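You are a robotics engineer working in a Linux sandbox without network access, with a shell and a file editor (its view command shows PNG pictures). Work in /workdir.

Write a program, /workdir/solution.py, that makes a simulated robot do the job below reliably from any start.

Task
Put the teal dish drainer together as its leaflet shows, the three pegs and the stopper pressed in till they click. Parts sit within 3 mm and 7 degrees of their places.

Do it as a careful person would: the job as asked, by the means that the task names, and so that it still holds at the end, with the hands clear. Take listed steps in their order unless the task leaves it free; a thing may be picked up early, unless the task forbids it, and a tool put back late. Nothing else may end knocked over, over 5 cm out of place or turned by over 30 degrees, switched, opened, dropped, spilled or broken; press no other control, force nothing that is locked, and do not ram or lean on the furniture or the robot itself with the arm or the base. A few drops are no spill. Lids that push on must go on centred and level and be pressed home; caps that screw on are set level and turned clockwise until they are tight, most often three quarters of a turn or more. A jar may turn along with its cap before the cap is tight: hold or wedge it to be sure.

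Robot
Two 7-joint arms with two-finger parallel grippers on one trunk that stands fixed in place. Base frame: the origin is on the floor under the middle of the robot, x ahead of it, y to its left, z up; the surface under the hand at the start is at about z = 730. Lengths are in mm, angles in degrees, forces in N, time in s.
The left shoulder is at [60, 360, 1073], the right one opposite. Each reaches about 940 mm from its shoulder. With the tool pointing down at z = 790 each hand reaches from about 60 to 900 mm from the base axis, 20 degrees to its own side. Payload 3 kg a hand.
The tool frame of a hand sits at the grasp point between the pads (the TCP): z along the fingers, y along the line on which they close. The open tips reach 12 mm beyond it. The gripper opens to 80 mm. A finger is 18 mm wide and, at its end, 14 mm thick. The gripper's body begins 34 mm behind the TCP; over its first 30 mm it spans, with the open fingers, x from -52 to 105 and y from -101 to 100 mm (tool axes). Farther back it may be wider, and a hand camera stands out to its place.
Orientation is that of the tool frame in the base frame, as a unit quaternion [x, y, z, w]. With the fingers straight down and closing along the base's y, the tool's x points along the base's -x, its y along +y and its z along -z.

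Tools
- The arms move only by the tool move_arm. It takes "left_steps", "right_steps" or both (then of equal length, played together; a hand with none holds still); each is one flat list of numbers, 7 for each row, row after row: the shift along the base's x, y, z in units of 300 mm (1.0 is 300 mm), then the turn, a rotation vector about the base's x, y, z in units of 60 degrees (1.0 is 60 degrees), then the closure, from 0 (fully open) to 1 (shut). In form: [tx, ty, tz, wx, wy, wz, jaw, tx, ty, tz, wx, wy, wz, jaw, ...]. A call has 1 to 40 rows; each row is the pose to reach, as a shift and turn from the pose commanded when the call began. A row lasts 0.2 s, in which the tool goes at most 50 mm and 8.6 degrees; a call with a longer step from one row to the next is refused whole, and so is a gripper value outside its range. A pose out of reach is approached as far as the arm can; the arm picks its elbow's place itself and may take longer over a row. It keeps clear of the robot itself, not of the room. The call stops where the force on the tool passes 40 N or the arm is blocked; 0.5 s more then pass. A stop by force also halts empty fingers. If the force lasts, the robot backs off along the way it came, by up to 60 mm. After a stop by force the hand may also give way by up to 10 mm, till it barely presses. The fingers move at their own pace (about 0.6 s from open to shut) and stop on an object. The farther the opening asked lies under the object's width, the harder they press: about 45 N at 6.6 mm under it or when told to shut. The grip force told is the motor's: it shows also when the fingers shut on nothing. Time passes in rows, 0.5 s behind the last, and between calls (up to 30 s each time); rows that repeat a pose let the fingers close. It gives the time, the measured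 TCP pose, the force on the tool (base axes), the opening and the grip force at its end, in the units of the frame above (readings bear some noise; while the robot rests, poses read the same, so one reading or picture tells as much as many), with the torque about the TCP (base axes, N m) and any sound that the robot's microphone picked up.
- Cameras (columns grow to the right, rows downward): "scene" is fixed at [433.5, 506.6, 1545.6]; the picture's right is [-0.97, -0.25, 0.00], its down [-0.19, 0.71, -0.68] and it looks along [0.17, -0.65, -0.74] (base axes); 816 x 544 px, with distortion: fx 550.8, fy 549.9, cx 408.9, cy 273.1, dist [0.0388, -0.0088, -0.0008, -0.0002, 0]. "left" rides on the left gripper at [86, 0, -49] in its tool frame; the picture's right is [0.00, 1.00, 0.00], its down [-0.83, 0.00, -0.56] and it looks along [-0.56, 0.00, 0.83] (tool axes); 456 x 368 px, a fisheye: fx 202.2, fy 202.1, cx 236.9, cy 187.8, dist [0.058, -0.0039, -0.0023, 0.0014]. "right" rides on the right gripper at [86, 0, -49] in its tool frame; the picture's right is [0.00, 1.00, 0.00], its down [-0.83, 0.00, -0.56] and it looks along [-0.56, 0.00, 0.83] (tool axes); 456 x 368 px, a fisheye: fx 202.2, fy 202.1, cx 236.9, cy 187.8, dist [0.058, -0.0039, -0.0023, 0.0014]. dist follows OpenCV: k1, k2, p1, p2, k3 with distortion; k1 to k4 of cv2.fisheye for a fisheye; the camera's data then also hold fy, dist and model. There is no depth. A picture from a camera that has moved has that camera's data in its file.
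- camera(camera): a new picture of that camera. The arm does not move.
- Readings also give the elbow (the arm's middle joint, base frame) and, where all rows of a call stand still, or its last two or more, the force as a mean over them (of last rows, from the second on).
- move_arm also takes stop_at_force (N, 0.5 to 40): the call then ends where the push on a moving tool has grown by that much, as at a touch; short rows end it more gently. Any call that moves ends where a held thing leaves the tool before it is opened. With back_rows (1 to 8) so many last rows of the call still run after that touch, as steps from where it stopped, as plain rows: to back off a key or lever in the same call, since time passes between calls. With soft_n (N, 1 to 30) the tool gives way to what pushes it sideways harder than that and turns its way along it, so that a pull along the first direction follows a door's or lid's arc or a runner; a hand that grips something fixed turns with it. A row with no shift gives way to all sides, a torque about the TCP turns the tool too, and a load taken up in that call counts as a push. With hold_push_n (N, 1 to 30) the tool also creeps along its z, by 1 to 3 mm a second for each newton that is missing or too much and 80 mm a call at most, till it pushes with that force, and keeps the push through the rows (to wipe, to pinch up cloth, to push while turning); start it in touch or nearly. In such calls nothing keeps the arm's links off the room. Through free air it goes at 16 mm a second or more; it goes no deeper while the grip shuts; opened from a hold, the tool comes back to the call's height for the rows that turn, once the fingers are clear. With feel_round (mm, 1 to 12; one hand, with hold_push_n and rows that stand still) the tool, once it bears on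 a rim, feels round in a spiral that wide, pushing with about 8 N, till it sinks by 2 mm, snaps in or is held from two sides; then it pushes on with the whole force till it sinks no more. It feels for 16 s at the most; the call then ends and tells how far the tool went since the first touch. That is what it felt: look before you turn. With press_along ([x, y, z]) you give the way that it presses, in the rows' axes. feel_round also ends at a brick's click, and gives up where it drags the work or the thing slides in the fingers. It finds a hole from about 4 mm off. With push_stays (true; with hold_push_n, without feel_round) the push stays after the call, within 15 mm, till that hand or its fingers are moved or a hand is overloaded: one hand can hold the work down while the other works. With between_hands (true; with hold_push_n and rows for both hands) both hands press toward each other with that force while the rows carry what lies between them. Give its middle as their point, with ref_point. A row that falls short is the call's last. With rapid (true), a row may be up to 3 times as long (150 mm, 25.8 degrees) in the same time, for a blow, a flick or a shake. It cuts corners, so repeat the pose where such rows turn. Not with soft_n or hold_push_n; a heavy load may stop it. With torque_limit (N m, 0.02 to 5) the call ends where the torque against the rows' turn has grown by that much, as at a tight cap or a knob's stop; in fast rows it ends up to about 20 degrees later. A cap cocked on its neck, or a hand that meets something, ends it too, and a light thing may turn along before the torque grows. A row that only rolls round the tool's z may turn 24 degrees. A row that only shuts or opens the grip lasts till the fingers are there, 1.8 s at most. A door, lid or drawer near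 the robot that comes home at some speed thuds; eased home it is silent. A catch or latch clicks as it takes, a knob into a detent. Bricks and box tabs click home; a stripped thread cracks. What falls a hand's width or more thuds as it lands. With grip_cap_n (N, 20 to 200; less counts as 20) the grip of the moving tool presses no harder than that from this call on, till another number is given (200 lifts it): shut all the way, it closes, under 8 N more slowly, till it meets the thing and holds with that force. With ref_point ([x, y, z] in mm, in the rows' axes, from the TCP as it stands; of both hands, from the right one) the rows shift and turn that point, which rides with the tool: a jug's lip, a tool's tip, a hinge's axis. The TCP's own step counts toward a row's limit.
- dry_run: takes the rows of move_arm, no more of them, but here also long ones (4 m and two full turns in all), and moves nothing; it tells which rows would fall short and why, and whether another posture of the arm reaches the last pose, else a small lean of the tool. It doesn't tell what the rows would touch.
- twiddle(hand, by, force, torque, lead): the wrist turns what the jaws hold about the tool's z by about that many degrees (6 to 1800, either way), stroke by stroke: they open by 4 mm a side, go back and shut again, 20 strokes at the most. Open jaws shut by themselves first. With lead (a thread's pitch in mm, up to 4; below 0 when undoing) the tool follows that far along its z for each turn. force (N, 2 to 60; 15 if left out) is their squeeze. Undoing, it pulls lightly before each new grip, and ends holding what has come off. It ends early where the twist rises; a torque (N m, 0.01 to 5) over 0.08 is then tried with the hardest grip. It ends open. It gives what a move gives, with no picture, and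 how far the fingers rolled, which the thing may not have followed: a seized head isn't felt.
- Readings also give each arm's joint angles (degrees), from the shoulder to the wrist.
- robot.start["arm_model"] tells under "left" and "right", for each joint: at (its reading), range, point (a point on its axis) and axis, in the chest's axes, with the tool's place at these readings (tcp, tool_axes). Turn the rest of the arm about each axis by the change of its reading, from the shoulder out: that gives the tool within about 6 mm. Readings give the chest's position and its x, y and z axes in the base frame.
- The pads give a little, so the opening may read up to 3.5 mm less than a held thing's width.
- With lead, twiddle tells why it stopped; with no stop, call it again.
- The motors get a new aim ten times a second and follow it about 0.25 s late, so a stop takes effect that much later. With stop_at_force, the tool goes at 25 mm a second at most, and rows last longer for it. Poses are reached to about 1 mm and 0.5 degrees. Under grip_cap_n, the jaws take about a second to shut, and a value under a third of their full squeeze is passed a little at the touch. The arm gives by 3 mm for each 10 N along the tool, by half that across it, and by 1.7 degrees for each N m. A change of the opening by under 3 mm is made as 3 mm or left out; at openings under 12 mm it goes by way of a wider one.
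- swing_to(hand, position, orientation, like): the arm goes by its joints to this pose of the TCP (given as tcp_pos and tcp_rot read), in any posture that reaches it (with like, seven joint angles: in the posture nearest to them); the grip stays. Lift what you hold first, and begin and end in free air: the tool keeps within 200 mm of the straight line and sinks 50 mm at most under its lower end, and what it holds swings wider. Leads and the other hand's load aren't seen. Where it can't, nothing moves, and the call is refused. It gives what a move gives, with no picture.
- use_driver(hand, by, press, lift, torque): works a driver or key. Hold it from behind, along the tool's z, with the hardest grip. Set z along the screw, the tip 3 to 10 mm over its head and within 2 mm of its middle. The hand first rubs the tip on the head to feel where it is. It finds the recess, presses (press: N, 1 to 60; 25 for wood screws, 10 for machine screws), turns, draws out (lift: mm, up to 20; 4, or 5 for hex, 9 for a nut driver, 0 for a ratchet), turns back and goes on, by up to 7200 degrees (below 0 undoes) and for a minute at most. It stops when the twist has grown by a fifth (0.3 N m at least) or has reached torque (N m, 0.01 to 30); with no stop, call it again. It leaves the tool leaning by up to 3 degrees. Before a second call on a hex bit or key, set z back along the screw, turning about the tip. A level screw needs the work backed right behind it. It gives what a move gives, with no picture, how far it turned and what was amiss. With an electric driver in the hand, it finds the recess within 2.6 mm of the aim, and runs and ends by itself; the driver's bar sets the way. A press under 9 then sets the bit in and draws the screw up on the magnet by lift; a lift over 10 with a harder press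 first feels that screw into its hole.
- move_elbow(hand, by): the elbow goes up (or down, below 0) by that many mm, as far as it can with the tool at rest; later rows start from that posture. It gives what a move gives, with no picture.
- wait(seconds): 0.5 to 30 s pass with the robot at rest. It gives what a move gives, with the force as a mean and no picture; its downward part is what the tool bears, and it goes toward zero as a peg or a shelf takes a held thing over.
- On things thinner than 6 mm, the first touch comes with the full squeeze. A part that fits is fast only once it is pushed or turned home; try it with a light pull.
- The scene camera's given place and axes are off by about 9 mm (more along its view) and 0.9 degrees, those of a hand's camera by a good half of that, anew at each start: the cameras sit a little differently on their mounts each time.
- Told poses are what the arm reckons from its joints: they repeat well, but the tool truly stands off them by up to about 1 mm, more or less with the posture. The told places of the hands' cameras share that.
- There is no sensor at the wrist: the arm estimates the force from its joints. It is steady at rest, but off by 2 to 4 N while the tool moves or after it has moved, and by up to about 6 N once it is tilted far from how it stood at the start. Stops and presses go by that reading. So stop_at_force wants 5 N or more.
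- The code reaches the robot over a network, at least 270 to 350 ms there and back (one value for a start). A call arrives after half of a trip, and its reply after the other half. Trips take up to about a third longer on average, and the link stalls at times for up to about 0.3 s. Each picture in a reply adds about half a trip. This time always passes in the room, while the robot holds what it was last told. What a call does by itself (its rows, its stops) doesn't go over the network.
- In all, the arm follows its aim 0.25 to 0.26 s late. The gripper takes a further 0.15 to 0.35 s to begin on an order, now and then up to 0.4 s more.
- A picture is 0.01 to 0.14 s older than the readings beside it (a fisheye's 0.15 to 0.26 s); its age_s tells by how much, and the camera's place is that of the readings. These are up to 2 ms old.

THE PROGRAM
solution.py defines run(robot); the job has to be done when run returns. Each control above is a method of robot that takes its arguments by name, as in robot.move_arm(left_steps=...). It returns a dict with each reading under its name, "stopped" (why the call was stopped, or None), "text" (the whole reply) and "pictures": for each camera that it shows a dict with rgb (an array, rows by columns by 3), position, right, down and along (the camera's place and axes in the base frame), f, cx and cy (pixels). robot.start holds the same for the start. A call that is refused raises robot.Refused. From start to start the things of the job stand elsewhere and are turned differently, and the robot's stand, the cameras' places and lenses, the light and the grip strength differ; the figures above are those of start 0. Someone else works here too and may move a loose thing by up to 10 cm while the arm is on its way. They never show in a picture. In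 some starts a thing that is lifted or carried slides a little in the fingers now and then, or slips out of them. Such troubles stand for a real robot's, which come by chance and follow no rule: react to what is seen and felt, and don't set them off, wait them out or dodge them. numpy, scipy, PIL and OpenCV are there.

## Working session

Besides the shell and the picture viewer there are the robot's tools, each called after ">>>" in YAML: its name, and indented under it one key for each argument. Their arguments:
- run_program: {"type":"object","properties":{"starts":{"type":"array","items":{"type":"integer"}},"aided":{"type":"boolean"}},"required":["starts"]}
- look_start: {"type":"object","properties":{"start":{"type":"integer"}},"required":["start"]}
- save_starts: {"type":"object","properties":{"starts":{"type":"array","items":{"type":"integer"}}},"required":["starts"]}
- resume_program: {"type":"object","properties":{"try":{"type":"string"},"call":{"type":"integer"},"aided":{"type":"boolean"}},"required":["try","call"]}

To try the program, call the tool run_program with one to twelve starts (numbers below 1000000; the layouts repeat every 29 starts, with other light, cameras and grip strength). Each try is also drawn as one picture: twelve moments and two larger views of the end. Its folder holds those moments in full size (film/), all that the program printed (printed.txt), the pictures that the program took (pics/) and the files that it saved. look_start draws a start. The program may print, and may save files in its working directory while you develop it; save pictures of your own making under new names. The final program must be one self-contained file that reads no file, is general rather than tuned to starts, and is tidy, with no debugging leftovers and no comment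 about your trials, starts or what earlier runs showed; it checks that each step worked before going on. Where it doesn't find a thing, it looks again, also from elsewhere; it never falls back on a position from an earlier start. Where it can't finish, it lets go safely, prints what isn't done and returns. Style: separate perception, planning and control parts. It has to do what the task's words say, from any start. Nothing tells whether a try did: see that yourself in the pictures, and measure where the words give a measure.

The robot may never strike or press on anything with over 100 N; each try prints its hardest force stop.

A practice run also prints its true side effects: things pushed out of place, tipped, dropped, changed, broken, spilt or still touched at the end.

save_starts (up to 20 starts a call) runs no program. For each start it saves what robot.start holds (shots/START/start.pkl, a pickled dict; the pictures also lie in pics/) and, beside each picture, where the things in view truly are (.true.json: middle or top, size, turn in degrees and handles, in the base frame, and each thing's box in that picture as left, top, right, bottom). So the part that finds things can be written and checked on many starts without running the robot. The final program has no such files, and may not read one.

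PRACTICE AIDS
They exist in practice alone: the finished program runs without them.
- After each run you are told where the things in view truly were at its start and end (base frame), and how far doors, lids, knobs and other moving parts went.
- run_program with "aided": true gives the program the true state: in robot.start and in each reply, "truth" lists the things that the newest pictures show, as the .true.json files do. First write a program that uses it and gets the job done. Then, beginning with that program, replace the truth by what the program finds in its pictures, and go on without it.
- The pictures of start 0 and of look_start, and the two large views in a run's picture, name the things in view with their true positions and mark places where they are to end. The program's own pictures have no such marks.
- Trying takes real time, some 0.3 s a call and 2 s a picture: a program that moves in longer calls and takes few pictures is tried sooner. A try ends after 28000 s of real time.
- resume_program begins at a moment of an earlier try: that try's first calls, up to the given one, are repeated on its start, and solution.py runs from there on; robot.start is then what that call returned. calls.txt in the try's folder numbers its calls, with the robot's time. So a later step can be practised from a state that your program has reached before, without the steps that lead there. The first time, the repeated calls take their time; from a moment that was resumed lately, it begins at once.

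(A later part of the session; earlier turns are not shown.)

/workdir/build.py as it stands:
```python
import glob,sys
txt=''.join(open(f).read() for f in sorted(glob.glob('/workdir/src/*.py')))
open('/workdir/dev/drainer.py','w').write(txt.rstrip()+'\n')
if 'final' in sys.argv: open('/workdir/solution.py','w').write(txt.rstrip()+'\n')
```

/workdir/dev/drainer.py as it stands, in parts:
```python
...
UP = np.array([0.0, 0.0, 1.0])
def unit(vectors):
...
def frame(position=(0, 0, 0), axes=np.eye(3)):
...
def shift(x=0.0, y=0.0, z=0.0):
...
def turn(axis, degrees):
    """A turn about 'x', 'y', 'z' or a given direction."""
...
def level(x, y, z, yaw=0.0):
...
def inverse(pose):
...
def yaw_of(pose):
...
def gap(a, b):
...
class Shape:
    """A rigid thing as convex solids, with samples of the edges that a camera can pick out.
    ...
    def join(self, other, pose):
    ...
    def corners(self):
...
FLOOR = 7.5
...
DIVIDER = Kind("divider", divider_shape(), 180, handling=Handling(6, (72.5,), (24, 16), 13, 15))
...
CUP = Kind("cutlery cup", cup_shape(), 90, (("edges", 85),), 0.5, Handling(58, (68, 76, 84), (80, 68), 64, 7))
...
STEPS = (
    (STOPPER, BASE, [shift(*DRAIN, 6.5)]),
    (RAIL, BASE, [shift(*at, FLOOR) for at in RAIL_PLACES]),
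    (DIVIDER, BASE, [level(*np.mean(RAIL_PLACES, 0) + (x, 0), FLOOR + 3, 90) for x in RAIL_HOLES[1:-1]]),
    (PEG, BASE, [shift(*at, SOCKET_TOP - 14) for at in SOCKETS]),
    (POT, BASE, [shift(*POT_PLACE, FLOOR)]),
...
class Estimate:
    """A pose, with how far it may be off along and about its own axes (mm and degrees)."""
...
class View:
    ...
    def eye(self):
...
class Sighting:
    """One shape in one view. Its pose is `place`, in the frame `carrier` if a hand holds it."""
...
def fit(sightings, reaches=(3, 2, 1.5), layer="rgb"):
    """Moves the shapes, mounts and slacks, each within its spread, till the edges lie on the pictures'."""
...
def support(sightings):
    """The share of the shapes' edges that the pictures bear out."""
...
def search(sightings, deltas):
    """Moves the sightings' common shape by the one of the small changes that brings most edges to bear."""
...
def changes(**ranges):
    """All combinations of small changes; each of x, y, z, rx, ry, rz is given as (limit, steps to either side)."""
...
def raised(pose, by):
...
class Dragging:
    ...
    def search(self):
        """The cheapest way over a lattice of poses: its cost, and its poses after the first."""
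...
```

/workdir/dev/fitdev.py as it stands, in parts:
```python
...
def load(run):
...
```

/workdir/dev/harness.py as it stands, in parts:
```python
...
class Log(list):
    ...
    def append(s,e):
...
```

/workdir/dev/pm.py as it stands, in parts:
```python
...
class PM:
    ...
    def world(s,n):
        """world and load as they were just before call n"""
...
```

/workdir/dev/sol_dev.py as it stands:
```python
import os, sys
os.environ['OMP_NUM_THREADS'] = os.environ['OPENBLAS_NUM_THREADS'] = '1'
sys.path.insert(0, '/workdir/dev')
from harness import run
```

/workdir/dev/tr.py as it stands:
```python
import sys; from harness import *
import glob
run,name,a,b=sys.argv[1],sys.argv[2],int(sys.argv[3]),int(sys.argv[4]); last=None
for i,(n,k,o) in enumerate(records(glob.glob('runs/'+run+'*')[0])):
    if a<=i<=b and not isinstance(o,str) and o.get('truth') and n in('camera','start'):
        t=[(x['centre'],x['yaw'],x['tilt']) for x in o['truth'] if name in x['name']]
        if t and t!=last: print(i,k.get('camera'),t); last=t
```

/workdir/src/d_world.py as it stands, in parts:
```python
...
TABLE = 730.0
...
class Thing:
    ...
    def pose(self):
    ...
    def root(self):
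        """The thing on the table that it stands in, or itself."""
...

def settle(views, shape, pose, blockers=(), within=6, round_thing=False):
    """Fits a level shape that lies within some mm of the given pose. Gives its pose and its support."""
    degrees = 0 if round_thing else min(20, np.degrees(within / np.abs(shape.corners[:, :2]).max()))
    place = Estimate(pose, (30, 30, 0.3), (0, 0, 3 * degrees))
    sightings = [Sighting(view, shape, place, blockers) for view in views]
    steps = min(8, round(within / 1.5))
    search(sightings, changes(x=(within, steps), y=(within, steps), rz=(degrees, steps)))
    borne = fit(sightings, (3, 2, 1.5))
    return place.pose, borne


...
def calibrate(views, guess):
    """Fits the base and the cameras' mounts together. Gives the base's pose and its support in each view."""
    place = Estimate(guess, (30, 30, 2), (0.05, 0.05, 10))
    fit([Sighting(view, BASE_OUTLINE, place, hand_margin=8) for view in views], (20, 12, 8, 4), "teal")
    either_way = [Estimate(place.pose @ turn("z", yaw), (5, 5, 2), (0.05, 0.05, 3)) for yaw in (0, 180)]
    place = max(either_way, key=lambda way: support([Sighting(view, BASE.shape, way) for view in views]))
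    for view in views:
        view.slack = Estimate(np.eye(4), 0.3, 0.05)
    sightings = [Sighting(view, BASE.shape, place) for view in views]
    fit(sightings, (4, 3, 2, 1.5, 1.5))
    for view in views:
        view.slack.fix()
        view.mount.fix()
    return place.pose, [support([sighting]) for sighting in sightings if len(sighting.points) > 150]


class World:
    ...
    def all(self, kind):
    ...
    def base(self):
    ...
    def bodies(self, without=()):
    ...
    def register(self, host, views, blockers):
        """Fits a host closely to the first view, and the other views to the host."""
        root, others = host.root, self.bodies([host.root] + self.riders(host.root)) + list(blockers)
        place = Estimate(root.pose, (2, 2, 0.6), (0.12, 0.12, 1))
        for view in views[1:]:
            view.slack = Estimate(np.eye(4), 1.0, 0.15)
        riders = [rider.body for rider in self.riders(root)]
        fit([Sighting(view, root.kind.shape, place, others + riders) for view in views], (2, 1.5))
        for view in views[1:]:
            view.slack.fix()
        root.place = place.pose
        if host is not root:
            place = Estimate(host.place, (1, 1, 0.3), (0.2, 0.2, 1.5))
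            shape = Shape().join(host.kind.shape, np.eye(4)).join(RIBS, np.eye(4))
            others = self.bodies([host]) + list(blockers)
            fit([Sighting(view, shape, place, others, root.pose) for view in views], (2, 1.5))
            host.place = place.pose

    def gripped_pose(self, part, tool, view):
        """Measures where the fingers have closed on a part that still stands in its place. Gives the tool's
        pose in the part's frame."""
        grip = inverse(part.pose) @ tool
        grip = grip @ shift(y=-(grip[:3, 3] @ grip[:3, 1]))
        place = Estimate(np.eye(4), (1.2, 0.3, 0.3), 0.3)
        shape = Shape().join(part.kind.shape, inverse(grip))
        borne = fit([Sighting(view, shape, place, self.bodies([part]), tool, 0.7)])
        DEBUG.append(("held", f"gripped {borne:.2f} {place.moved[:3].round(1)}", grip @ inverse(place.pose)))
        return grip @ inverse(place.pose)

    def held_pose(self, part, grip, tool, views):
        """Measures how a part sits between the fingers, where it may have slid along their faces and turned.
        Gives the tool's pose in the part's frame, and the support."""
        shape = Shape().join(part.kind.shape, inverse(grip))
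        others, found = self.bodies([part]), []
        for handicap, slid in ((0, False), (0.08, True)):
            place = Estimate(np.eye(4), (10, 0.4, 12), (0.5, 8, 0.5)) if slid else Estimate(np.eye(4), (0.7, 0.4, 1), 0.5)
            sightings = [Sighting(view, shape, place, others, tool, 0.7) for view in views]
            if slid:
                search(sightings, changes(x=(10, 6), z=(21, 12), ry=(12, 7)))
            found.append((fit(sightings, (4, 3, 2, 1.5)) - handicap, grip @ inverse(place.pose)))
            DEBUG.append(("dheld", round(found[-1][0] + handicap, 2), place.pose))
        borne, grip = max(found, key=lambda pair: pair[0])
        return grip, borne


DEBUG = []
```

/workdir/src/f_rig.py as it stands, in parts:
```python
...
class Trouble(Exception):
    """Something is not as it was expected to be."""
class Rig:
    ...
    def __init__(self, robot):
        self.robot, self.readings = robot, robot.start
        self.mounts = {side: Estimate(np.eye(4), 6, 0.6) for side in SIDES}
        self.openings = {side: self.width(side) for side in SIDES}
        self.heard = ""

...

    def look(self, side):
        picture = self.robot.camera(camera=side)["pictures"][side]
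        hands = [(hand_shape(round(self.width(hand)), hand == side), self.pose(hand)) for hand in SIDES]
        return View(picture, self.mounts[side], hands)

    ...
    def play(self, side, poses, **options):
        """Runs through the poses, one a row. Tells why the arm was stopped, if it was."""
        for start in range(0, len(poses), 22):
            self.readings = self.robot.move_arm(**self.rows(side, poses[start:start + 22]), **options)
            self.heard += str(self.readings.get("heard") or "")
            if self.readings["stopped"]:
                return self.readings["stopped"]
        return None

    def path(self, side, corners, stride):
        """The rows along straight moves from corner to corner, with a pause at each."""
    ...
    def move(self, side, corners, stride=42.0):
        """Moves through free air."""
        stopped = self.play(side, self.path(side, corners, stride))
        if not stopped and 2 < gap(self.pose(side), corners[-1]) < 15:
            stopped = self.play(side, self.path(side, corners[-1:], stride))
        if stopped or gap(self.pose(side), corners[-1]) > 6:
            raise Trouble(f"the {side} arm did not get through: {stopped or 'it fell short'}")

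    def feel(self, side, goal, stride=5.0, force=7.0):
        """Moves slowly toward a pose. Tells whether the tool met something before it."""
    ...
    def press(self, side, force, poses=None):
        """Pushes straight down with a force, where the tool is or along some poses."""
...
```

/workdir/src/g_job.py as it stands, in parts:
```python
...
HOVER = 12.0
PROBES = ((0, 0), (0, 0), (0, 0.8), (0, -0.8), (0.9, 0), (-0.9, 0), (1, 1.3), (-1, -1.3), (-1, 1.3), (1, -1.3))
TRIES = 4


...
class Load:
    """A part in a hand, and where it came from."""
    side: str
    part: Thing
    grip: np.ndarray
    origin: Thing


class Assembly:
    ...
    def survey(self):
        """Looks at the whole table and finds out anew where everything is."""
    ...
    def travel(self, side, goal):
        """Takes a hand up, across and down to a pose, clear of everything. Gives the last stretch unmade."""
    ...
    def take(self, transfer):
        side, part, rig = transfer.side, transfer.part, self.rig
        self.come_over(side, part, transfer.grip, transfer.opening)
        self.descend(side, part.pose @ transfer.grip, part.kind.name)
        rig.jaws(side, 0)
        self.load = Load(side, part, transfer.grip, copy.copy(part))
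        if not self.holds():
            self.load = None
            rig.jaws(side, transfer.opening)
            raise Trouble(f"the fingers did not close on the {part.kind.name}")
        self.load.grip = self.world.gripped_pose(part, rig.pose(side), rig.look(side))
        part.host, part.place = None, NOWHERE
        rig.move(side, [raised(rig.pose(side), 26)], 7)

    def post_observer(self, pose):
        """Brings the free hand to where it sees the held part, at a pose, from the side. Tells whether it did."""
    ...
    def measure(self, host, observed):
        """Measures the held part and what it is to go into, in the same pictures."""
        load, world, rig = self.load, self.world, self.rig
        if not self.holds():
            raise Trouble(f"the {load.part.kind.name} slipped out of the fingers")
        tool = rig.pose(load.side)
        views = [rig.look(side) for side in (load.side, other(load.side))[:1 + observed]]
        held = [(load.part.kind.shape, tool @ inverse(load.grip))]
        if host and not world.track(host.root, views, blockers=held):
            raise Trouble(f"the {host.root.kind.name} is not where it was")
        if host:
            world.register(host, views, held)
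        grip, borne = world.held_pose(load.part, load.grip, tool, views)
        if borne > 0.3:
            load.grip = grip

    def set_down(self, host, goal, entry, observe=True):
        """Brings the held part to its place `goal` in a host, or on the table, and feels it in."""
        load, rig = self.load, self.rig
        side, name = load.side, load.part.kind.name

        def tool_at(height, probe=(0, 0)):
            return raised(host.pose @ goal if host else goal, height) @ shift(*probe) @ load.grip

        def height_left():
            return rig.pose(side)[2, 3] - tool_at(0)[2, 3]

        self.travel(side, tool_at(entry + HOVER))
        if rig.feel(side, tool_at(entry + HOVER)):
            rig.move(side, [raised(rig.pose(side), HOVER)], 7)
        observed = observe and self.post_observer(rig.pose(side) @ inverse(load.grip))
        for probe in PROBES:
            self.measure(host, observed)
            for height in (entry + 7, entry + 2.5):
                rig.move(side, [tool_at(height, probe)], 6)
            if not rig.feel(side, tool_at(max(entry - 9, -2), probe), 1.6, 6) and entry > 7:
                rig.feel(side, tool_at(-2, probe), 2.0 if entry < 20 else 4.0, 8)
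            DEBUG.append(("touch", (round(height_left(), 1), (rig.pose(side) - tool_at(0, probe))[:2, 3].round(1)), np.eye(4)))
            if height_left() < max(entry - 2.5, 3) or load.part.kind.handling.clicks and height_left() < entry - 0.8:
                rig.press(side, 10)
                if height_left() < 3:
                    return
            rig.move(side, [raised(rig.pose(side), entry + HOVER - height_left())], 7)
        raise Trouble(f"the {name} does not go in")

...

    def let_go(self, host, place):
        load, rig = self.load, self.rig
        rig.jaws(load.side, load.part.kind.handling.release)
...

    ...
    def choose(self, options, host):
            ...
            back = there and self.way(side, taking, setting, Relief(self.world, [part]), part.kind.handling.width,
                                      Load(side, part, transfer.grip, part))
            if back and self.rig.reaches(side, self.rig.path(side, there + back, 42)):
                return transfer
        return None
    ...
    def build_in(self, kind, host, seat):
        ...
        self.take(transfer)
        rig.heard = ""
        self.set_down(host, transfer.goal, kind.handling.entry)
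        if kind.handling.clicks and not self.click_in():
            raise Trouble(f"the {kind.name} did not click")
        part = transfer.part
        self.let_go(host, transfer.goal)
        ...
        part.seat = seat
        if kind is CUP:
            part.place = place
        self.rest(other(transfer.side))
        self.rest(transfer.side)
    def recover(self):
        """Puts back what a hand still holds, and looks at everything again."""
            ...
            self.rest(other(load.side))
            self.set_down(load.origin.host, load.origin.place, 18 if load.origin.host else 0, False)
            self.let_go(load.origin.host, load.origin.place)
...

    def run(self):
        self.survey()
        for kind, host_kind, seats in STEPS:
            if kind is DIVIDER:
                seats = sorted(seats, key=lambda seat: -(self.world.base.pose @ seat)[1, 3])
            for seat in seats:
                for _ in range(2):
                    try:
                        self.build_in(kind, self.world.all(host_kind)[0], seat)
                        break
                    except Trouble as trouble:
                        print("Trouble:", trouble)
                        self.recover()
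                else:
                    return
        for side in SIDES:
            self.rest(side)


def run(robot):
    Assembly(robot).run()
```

View /workdir/start0/pics/000_scene.png

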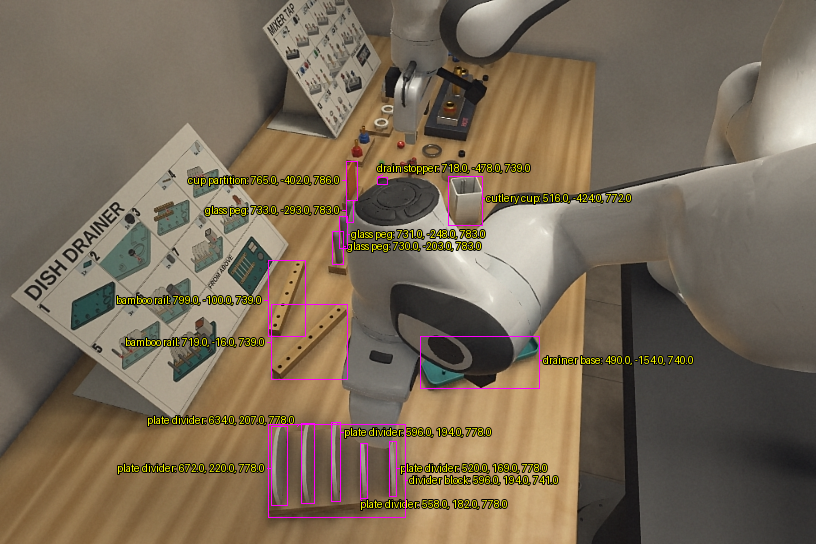

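```bash
cd /workdir && python3 dev/summ.py 017 104 106 116 119 | cut -c1-1500; ./py dev/tr.py 017_start119 rail 0 140 | cut -c1-200 | tail -8; grep -n "plan\|PRINT" runs/017_start119/dbg.txt | cut -c1-160 | head; ./py dev/calls.py 017_start117 50 75 | cut -c1-220
```

```text
017_start104  |47 sto r3.0 @50 stopper 0.54 [-1.3 -0.2 -0.1] SLID@61(0.41,0.5 [-1.  -0.1 -0.1] [-0.   3.9  0. ]) t6.2 weak0.43 t5.1 |82 DRA l2.0 |93 rai r4.3 t-0.2 |118 DRA l3.1 |131 rai r3.7 t-0.6 |156 div l3.2 t-0.5 |184 div l3.8 t-0.6 |211 div l3.8 t-0.5 |238 div l5.3 t-0.5 |266 div l5.0 t0.1 |291 peg r2.5 weak0.54 t2.2 placed 0.68 [ 1.7 -0.2 -0.5] [ 0. -0.5 0. ] |318 peg r2.5 t1.7 |347 peg r3.1 t2.1 |374 bru r3.0 t-0.0 |398 cut r3.0 t0.0 |423 par r2.8 t2.1 placed 0.71 [ 0.1 -0.2 3. ] [ 0.1 -0.3 -0.2] @448 cpu 59 mem 297 

017_start106  |45 sto r3.0 t1.0 |71 DRA l2.1 |83 rai l5.3 t-0.7 |112 DRA l3.5 |125 rai l3.3 t0.5 |151 div r4.3 t-0.4 |177 div l4.2 t0.1 |202 div l4.4 t0.2 |227 div l3.6 t0.1 |253 div l3.2 t0.4 |278 peg r4.1 t2.2 |304 peg r4.3 weak0.54 t12.2 placed 0.66 [ 0.8 -0.4 -2.2] [-0.6 0. 0. ] |329 peg r3.7 t2.1 |355 bru r2.5 t0.3 |381 cut r2.5 t7.5 t7.6 t7.6 t0.2 |427 par r4.2 t1.2 @453 cpu 54 mem 288 

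017_start116  |43 sto r3.2 @45 stopper 0.52 [ 0.2 0.5 -0.2] t2.3 |68 rai r4.1 t-0.3 |95 DRA r2.0 |107 rai r2.6 t-0.6 |136 div l3.3 t-0.2 |164 div l3.8 t-0.0 |190 div l3.8 t0.2 |218 div l3.8 t-0.4 |245 div l3.5 t-0.2 |272 peg r2.5 t12.7 |298 peg r2.5 t1.8 placed 0.74 [0.2 0.4 2.5] [ 0.1 -0.6 0. ] |326 peg r2.5 t1.8 placed 0.82 [-0. 0.4 2.5] [-1. -1. 0.] |351 bru r2.8 t0.2 |375 cut r2.7 @377 cutlery cup 0.53 [-1.1 -0.5 -0.1] t8.7 t8.2 t-0.2 |413 par r2.8 t1.4 @439 cpu 52 mem 283 

017_start119  |43 sto r3.8 t4.2 |73 rai l6.3 t-0.8 |98 DRA l7.0 @101 rail 0.02 [-6.7 3.5 -0. ] @101 PRINT Trouble: the rail is not where it was @143 PRINT Trouble: no hand can get at the rail @181 cpu 89 mem 297 

0 None [([797.0, 47.0, 739.0], -72.0, 0), ([911.0, 241.0, 739.0], 79.0, 0)]
79 left [([797.0, 46.0, 739.0], -72.0, 0), ([911.0, 241.0, 739.0], 79.0, 0)]
85 left [([553.0, -97.0, 769.0], 0.0, 0), ([911.0, 241.0, 739.0], 79.0, 0)]
95 left [([552.0, -99.0, 746.0], 0.0, 0), ([911.0, 241.0, 739.0], 79.0, 0)]
101 left [([552.0, -99.0, 746.0], 0.0, 0), ([981.0, 199.0, 739.0], 79.0, 0)]
12:  43    91s plan ('stopper', 'right', (3.8)) [ 0.  0. 21.] [ 0. -0. 15.]
23:  73   185s plan ('rail', 'left', (6.3)) [ 0.  0. 15.] [ 15.7  -0.  179.3]
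32:  98   237s plan ('DRAG', 'left', (7.0), 0, array([829., 321.])) [65.3 -0.4 33. ] [-37.3  20.4 118.2]
34: 101   251s PRINT Trouble: the rail is not where it was
42: 143   347s PRINT Trouble: no hand can get at the rail
51 right 5 last [ 0.  0. 26.] [0. 0. 0.] 0 {} -> [ 599.9 -184.2  775.5] F [ 0.4 -2.6  1.8] w 21.7  
52 right 8 last [-110.    99.9   29.7] [-0.  -0.   3.1] 0 {} -> [489.6 -84.6 804.9] F [-0.8  1.1 -1.2] w 21.7  
53 right 7 last [  0.3   0.3 -29.7] [ 0.2 -0.1 -0.3] 0 {'stop_at_force': 7.0} -> [490.1 -83.9 776. ] F [-0.3 -0.4  2.9] w 22.4  
54 dry_run every row is in reach
55 left 14 last [-107.2 -428.4 -122.4] [ -6.4 -24.5 -29.5] 80 {} -> [342.1   1.8 927.1] F [-1.2  1.5  1.1] w 80.0  
58 right 2 last [-0.9 -0.3 -5.9] [-0.1  0.5  0.2] 0 {} -> [489.5 -84.6 769.9] F [0.4 0.1 3.8] w 0.0  stopped in row 2 (right hand): the held thing left the tool;
59 left 14 last [107.6 428.1 122.7] [ 6.5 24.5 29.6] 80 {} -> [ 449.7  430.2 1049.9] F [-2.1  0.6  0.4] w 80.0  
60 right 14 last [ -39.5 -345.4  280. ] [ -0.2  -0.1 -17.9] 0 {} -> [ 450.3 -429.9 1049.2] F [1.3 0.3 1.3] w 0.0  
61 left 8 last [  70.1 -249.7  -79.9] [-0.1 -0.1  0.2] 80 {} -> [520. 180. 970.] F [-1.   2.   1.7] w 80.0  
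63 left 7 last [ 80. 220.   0.] [-0.1  0.1  0.1] 80 {} -> [600.3 400.9 970. ] F [-2.1  2.1  1.6] w 80.0  
65 left 6 last [169.7 -70.9 -10. ] [ 0.1  0.1 -0.3] 80 {} -> [769.7 329.3 959.8] F [-0.5  0.8  1. ] w 80.0  
67 left 8 last [  10.3 -259.3   -9.8] [-0.  -0.2  0.2] 80 {} -> [780.1  70.3 950.3] F [-0.7  1.4 -0.3] w 80.0  
69 left 13 last [-330.1  359.7   99.7] [ 0.2  0.1 -0.5] 80 {} -> [ 450.1  429.7 1049.6] F [-1.9  1.7  0.5] w 80.0  
70 right 5 last [0. 0. 0.] [0. 0. 0.] 80 {} -> [ 449.8 -429.8 1049.9] F [ 1.1 -1.1  3.7] w 80.0  
71 right 8 last [ 70.2 249.8 -79.9] [-0.1  0.1 -0.2] 80 {} -> [ 519.8 -180.9  969.9] F [-1.2 -0.7  1. ] w 80.0  
73 right 7 last [  80.2 -219.1    0.1] [ 0. -0.  0.] 80 {} -> [ 600.2 -399.2  970. ] F [-2.1 -0.6  1.7] w 80.0  
75 right 6 last [169.8  69.2 -10. ] [ 0.1 -0.  -0.1] 80 {} -> [ 769.5 -329.7  960. ] F [ 0.3 -0.9  0.5] w 80.0  
```

```bash
cd /workdir && python3 - <<'E'
import json,glob
out=[]
for s in range(32):
    for f in glob.glob(f'shots/{s}/pics/*scene*.true.json'):
        d=json.load(open(f)); d=d if isinstance(d,list) else d.get('things',d)
        out.append(sorted({t['foot_top_z'][0] for t in d if 'foot_top_z' in t and t['name'] in('drainer base','bamboo rail','cutlery cup','divider block')}))
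print(out)
E
grep -h calibrate runs/01[67]*/dbg.txt | sed 's/.*\] \[ *\([0-9. -]*\)\] \[.*/\1/'; grep -h "touch" runs/017*/dbg.txt | cut -c1-80 | head -30
```

```text
[[730.0], [730.0], [730.0], [730.0], [730.0], [730.0], [730.0], [730.0], [730.0], [730.0], [730.0], [730.0], [730.0], [730.0], [730.0], [730.0], [730.0], [730.0], [730.0], [730.0], [730.0], [730.0], [730.0], [730.0], [730.0], [730.0], [730.0], [730.0], [730.0], [730.0], [730.0], [730.0]]
651.7 -31.7 729.7
557.9  31.9 729.6
607.1  25.5 729.9
622.9 -23.6 730. 
595.7 -71.8 729.4
490.  -153.8  730. 
558.   31.9 729.4
583.7 -107.9  729.9
500.4 -27.  729.8
597.8 -158.7  729.8
523.8 -132.8  729.8
  60   150s touch ((3.8), array([-0.1, -0. ])) 
  68   162s touch ((3.5), array([ 0.2, -0.4])) 
  76   173s touch ((2.2), array([0.4, 0.5])) 
  64   156s touch ((6.2), array([0.9, 0. ])) 
  72   166s touch ((5.1), array([0.1, 0.8])) 
 110   248s touch ((-0.2), array([ 0.4, -0.1])) 
 148   330s touch ((-0.6), array([0.2, 0.2])) 
 175   386s touch ((-0.5), array([-0.3, -0.2])) 
 202   443s touch ((-0.6), array([ 0.3, -0.7])) 
 228   498s touch ((-0.5), array([-0.4,  0.2])) 
 256   553s touch ((-0.5), array([ 0.1, -0.2])) 
 283   611s touch ((0.1), array([ 0.5, -0.1])) 
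 309   667s touch ((2.2), array([-0.3,  0.7])) 
 337   726s touch ((1.7), array([0.6, 0.5])) 
 365   780s touch ((2.1), array([-0.2,  0.5])) 
 390   831s touch ((-0.0), array([0.5, 0.1])) 
 414   880s touch ((0.0), array([0.3, 0.3])) 
 441   935s touch ((2.1), array([0.9, 0.2])) 
  61   155s touch ((1.0), array([0.2, 0.7])) 
 101   238s touch ((-0.7), array([-0.5,  0.1])) 
 142   320s touch ((0.5), array([ 0.3, -0.4])) 
 169   375s touch ((-0.4), array([-0.2, -0.2])) 
 194   429s touch ((0.1), array([-0.2, -0.4])) 
 219   482s touch ((0.2), array([ 0.4, -0.7])) 
 244   535s touch ((0.1), array([ 0.7, -0.1])) 
 270   586s touch ((0.4), array([-0.4, -0.5])) 
 295   641s touch ((2.2), array([-0.3, -0.1])) 
 320   696s touch ((12.2), array([0.2, 0.3])) 
 346   753s touch ((2.1), array([0.1, 0.3])) 
 372   808s touch ((0.3), array([-0.6,  0. ])) 
```

```bash
cd /workdir && cp -r src src_v1 && python3 - <<'E'
import re
def sub(f,a,b,n=1):
    t=open(f).read(); assert t.count(a)>=1,(f,a); open(f,'w').write(t.replace(a,b) if n==0 else t.replace(a,b,n))
D='src/d_world.py'
sub(D,'place = Estimate(pose, (30, 30, 0.3), (0, 0, 3 * degrees))','place = Estimate(pose, (30, 30, 0), (0, 0, 3 * degrees))')
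sub(D,'''    place = Estimate(guess, (30, 30, 2), (0.05, 0.05, 10))
''','''    place = Estimate(guess, (30, 30, 0.5), (0.05, 0.05, 10))
''')
sub(D,'''Estimate(place.pose @ turn("z", yaw), (5, 5, 2), (0.05, 0.05, 3))''','''Estimate(on_table(place.pose) @ turn("z", yaw), (5, 5, 0.2), (0.05, 0.05, 3))''')
sub(D,'    return place.pose, [support([sighting])','    return on_table(place.pose), [support([sighting])')
sub(D,'''def settle(''','''def on_table(pose):
    return level(pose[0, 3], pose[1, 3], TABLE, yaw_of(pose))


def settle(''')
sub(D,'''        root.place = place.pose
        if host is not root:
            place = Estimate(host.place, (1, 1, 0.3), (0.2, 0.2, 1.5))
''','''        root.place = on_table(place.pose)
        if host is not root:
            carrier, place = place.pose, Estimate(host.place, (1, 1, 0), (0, 0, 1.5))
''')
sub(D,'others, root.pose) for view in views], (2, 1.5))','others, carrier) for view in views], (2, 1.5))')
t=open(D).read(); a=t.index('    def gripped_pose'); b=t.index('DEBUG = []')
t=t[:a]+'''    def held_pose(self, part, grip, tool, views):
        """Measures how a part sits between the fingers: close to the given grip, or slid along their faces and
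        turned. Gives the tool's pose in the part's frame, and whether the part has slid."""
        shape = Shape().join(part.kind.shape, inverse(grip))
        firm, slid = Estimate(np.eye(4), (0.7, 0.3, 0.3), 0.5), Estimate(np.eye(4), (10, 0.3, 12), (0.5, 8, 0.5))
        sightings = [[Sighting(view, shape, place, self.bodies([part]), tool, 0.7) for view in views] for place in (firm, slid)]
        search(sightings[1], changes(x=(10, 6), z=(21, 12), ry=(12, 7)))
        firm_support, slid_support = (fit(some, (4, 3, 2, 1.5)) for some in sightings)
        DEBUG.append(("dheld", round(firm_support, 2), firm.pose))
        DEBUG.append(("dheld", round(slid_support, 2), slid.pose))
        if slid_support > max(firm_support + 0.1, 0.4):
            return grip @ inverse(slid.pose), True
        return grip @ inverse(firm.pose) if firm_support > 0.3 else grip, False


'''+t[b:]
open(D,'w').write(t)

F='src/f_rig.py'
sub(F,'''        picture = self.robot.camera(camera=side)["pictures"][side]
''','''        reply = self.robot.camera(camera=side)
        self.listen(reply)
        picture = reply["pictures"][side]
''')
sub(F,'''    def look(''','''    def listen(self, reply):
        self.clicked |= "snap" in str(reply.get("heard"))

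    def look(''')
sub(F,'self.heard = ""','self.clicked = False')
sub(F,'''            self.heard += str(self.readings.get("heard") or "")
            if self.readings["stopped"]:
''','''            self.listen(self.readings)
            if "left the tool" in str(self.readings["stopped"]):
                raise Trouble(f"a part slipped out of the {side} hand")
            if self.readings["stopped"]:
''')
sub(F,'''        if not stopped and 2 < gap(self.pose(side), corners[-1]) < 15:
            stopped = self.play(side, self.path(side, corners[-1:], stride))
''','''        for _ in range(2):
            if not stopped and 2 < gap(self.pose(side), corners[-1]) < 25:
                stopped = self.play(side, self.path(side, corners[-1:], stride))
''')

G='src/g_job.py'
t=open(G).read()
t=t.replace('''PROBES = ((0, 0), (0, 0), (0, 0.8), (0, -0.8), (0.9, 0), (-0.9, 0), (1, 1.3), (-1, -1.3), (-1, 1.3), (1, -1.3))
TRIES = 4
''','''PROBES = ((0, 0), (0, 0), (1.1, 0), (-1.1, 0), (0, 0.9), (0, -0.9), (1.5, 1.2), (-1.5, -1.2), (-1.5, 1.2), (1.5, -1.2))
TRIES = 4
''')
t=t.replace('''    grip: np.ndarray
    origin: Thing
''','''    grip: np.ndarray            # the tool's pose in the part's frame, as last measured
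    anchor: np.ndarray = None   # the same as it was taken, or as it was found after a slide
    origin: Thing = None
''')
t=t.replace('Load(side, part, transfer.grip, part))','Load(side, part, transfer.grip))')
t=t.replace('''        self.load = Load(side, part, transfer.grip, copy.copy(part))
''','''        grip = inverse(part.pose) @ rig.pose(side)
        grip = grip @ shift(y=-(grip[:3, 3] @ grip[:3, 1]))
        self.load = Load(side, part, grip, grip, copy.copy(part))
''')
t=t.replace('''        self.load.grip = self.world.gripped_pose(part, rig.pose(side), rig.look(side))
''','')
t=t.replace('''        grip, borne = world.held_pose(load.part, load.grip, tool, views)
        if borne > 0.3:
            load.grip = grip
''','''        load.grip, slid = world.held_pose(load.part, load.anchor, tool, views)
        if slid:
            load.anchor = load.grip
''')
a=t.index('    def set_down'); b=t.index('    def let_go')
t=t[:a]+'''    def set_down(self, host, goal, entry, clicks=False, observe=True):
        """Brings the held part to its place `goal` in a host, or on the table, and feels it in."""
        load, rig = self.load, self.rig
        side, name = load.side, load.part.kind.name

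        def tool_at(height, probe=(0, 0)):
            tool = raised(host.pose @ goal if host else goal, height) @ load.grip
            across = unit(tool[:3, 1] * [1, 1, 0])
            return frame(probe[0] * np.cross(across, UP) + probe[1] * across) @ tool

        def height_left():
            return rig.pose(side)[2, 3] - tool_at(0)[2, 3]

        self.travel(side, tool_at(entry + HOVER))
        if rig.feel(side, tool_at(entry + HOVER)):
            rig.move(side, [raised(rig.pose(side), HOVER)], 7)
        observed = observe and self.post_observer(rig.pose(side) @ inverse(load.grip))
        rig.clicked = False
        for probe in PROBES:
            self.measure(host, observed)
            for height in (entry + 7, entry + 2.5):
                rig.move(side, [tool_at(height, probe)], 6)
            if not rig.feel(side, tool_at(max(entry - 9, -2), probe), 1.6, 6) and entry > 7:
                rig.feel(side, tool_at(-2, probe), 2.0 if entry < 20 else 4.0, 8)
            DEBUG.append(("touch", (round(height_left(), 1), (rig.pose(side) - tool_at(0, probe))[:2, 3].round(1)), np.eye(4)))
            if height_left() < max(entry - (0.8 if clicks else 2.5), 3):
                rig.press(side, 10)
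                DEBUG.append(("touch", ("p", round(height_left(), 1)), np.eye(4)))
                if rig.clicked or height_left() < 3.3 and (not clicks or self.click_in()):
                    return
            rig.move(side, [raised(rig.pose(side), entry + HOVER - height_left())], 7)
        raise Trouble(f"the {name} does not go in")

    def click_in(self):
        """Presses the held part home. Tells whether it clicked."""
        for force in (20, 30, 30):
            if not self.rig.clicked:
                self.rig.press(self.load.side, force)
        return self.rig.clicked

'''+t[b:]
t=t.replace('''        rig.heard = ""
        self.set_down(host, transfer.goal, kind.handling.entry)
        if kind.handling.clicks and not self.click_in():
            raise Trouble(f"the {kind.name} did not click")
''','''        self.set_down(host, transfer.goal, kind.handling.entry, kind.handling.clicks)
''')
t=t.replace('''        if kind is CUP:
            part.place = place
''','''        if kind is CUP:
            part.place = level(*place[:2, 3], FLOOR, yaw_of(place))
''')
t=t.replace('18 if load.origin.host else 0, False)','18 if load.origin.host else 0, observe=False)')
a=t.index('    def run(self)')
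t=t[:a]+'''    def run(self):
        self.survey()
        for kind, host_kind, seats in STEPS:
            if kind is DIVIDER:
                seats = sorted(seats, key=lambda seat: -(self.world.base.pose @ seat)[1, 3])
            for seat in seats:
                for _ in range(3):
                    try:
                        self.build_in(kind, self.world.all(host_kind)[0], seat)
                        break
                    except Trouble as trouble:
                        print("Trouble:", trouble)
                        self.recover()
                else:
                    return
        self.survey()


def run(robot):
    try:
        Assembly(robot).run()
    except Trouble as trouble:
        print("Not finished:", trouble)
'''
open(G,'w').write(t)
E
python3 build.py && cp dev/sol_dev.py solution.py && python3 -c "import sys; sys.path.insert(0,'dev'); import drainer" && sed -i "s/elif r.startswith('touch'): out+=' t'+re.findall(r'\\\\(\\\\((.\*?)\\\\)',r)\[0\]/elif r.startswith('touch'): out+=(' p' if \"'p'\" in r else ' t')+re.findall(r'-?\\\\d+\\\\.\\\\d*',r)[0]/" dev/summ.py && grep -n touch dev/summ.py
```

```text
11:        elif r.startswith('touch'): out+=(' p' if "'p'" in r else ' t')+re.findall(r'-?\d+\.\d*',r)[0]
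```

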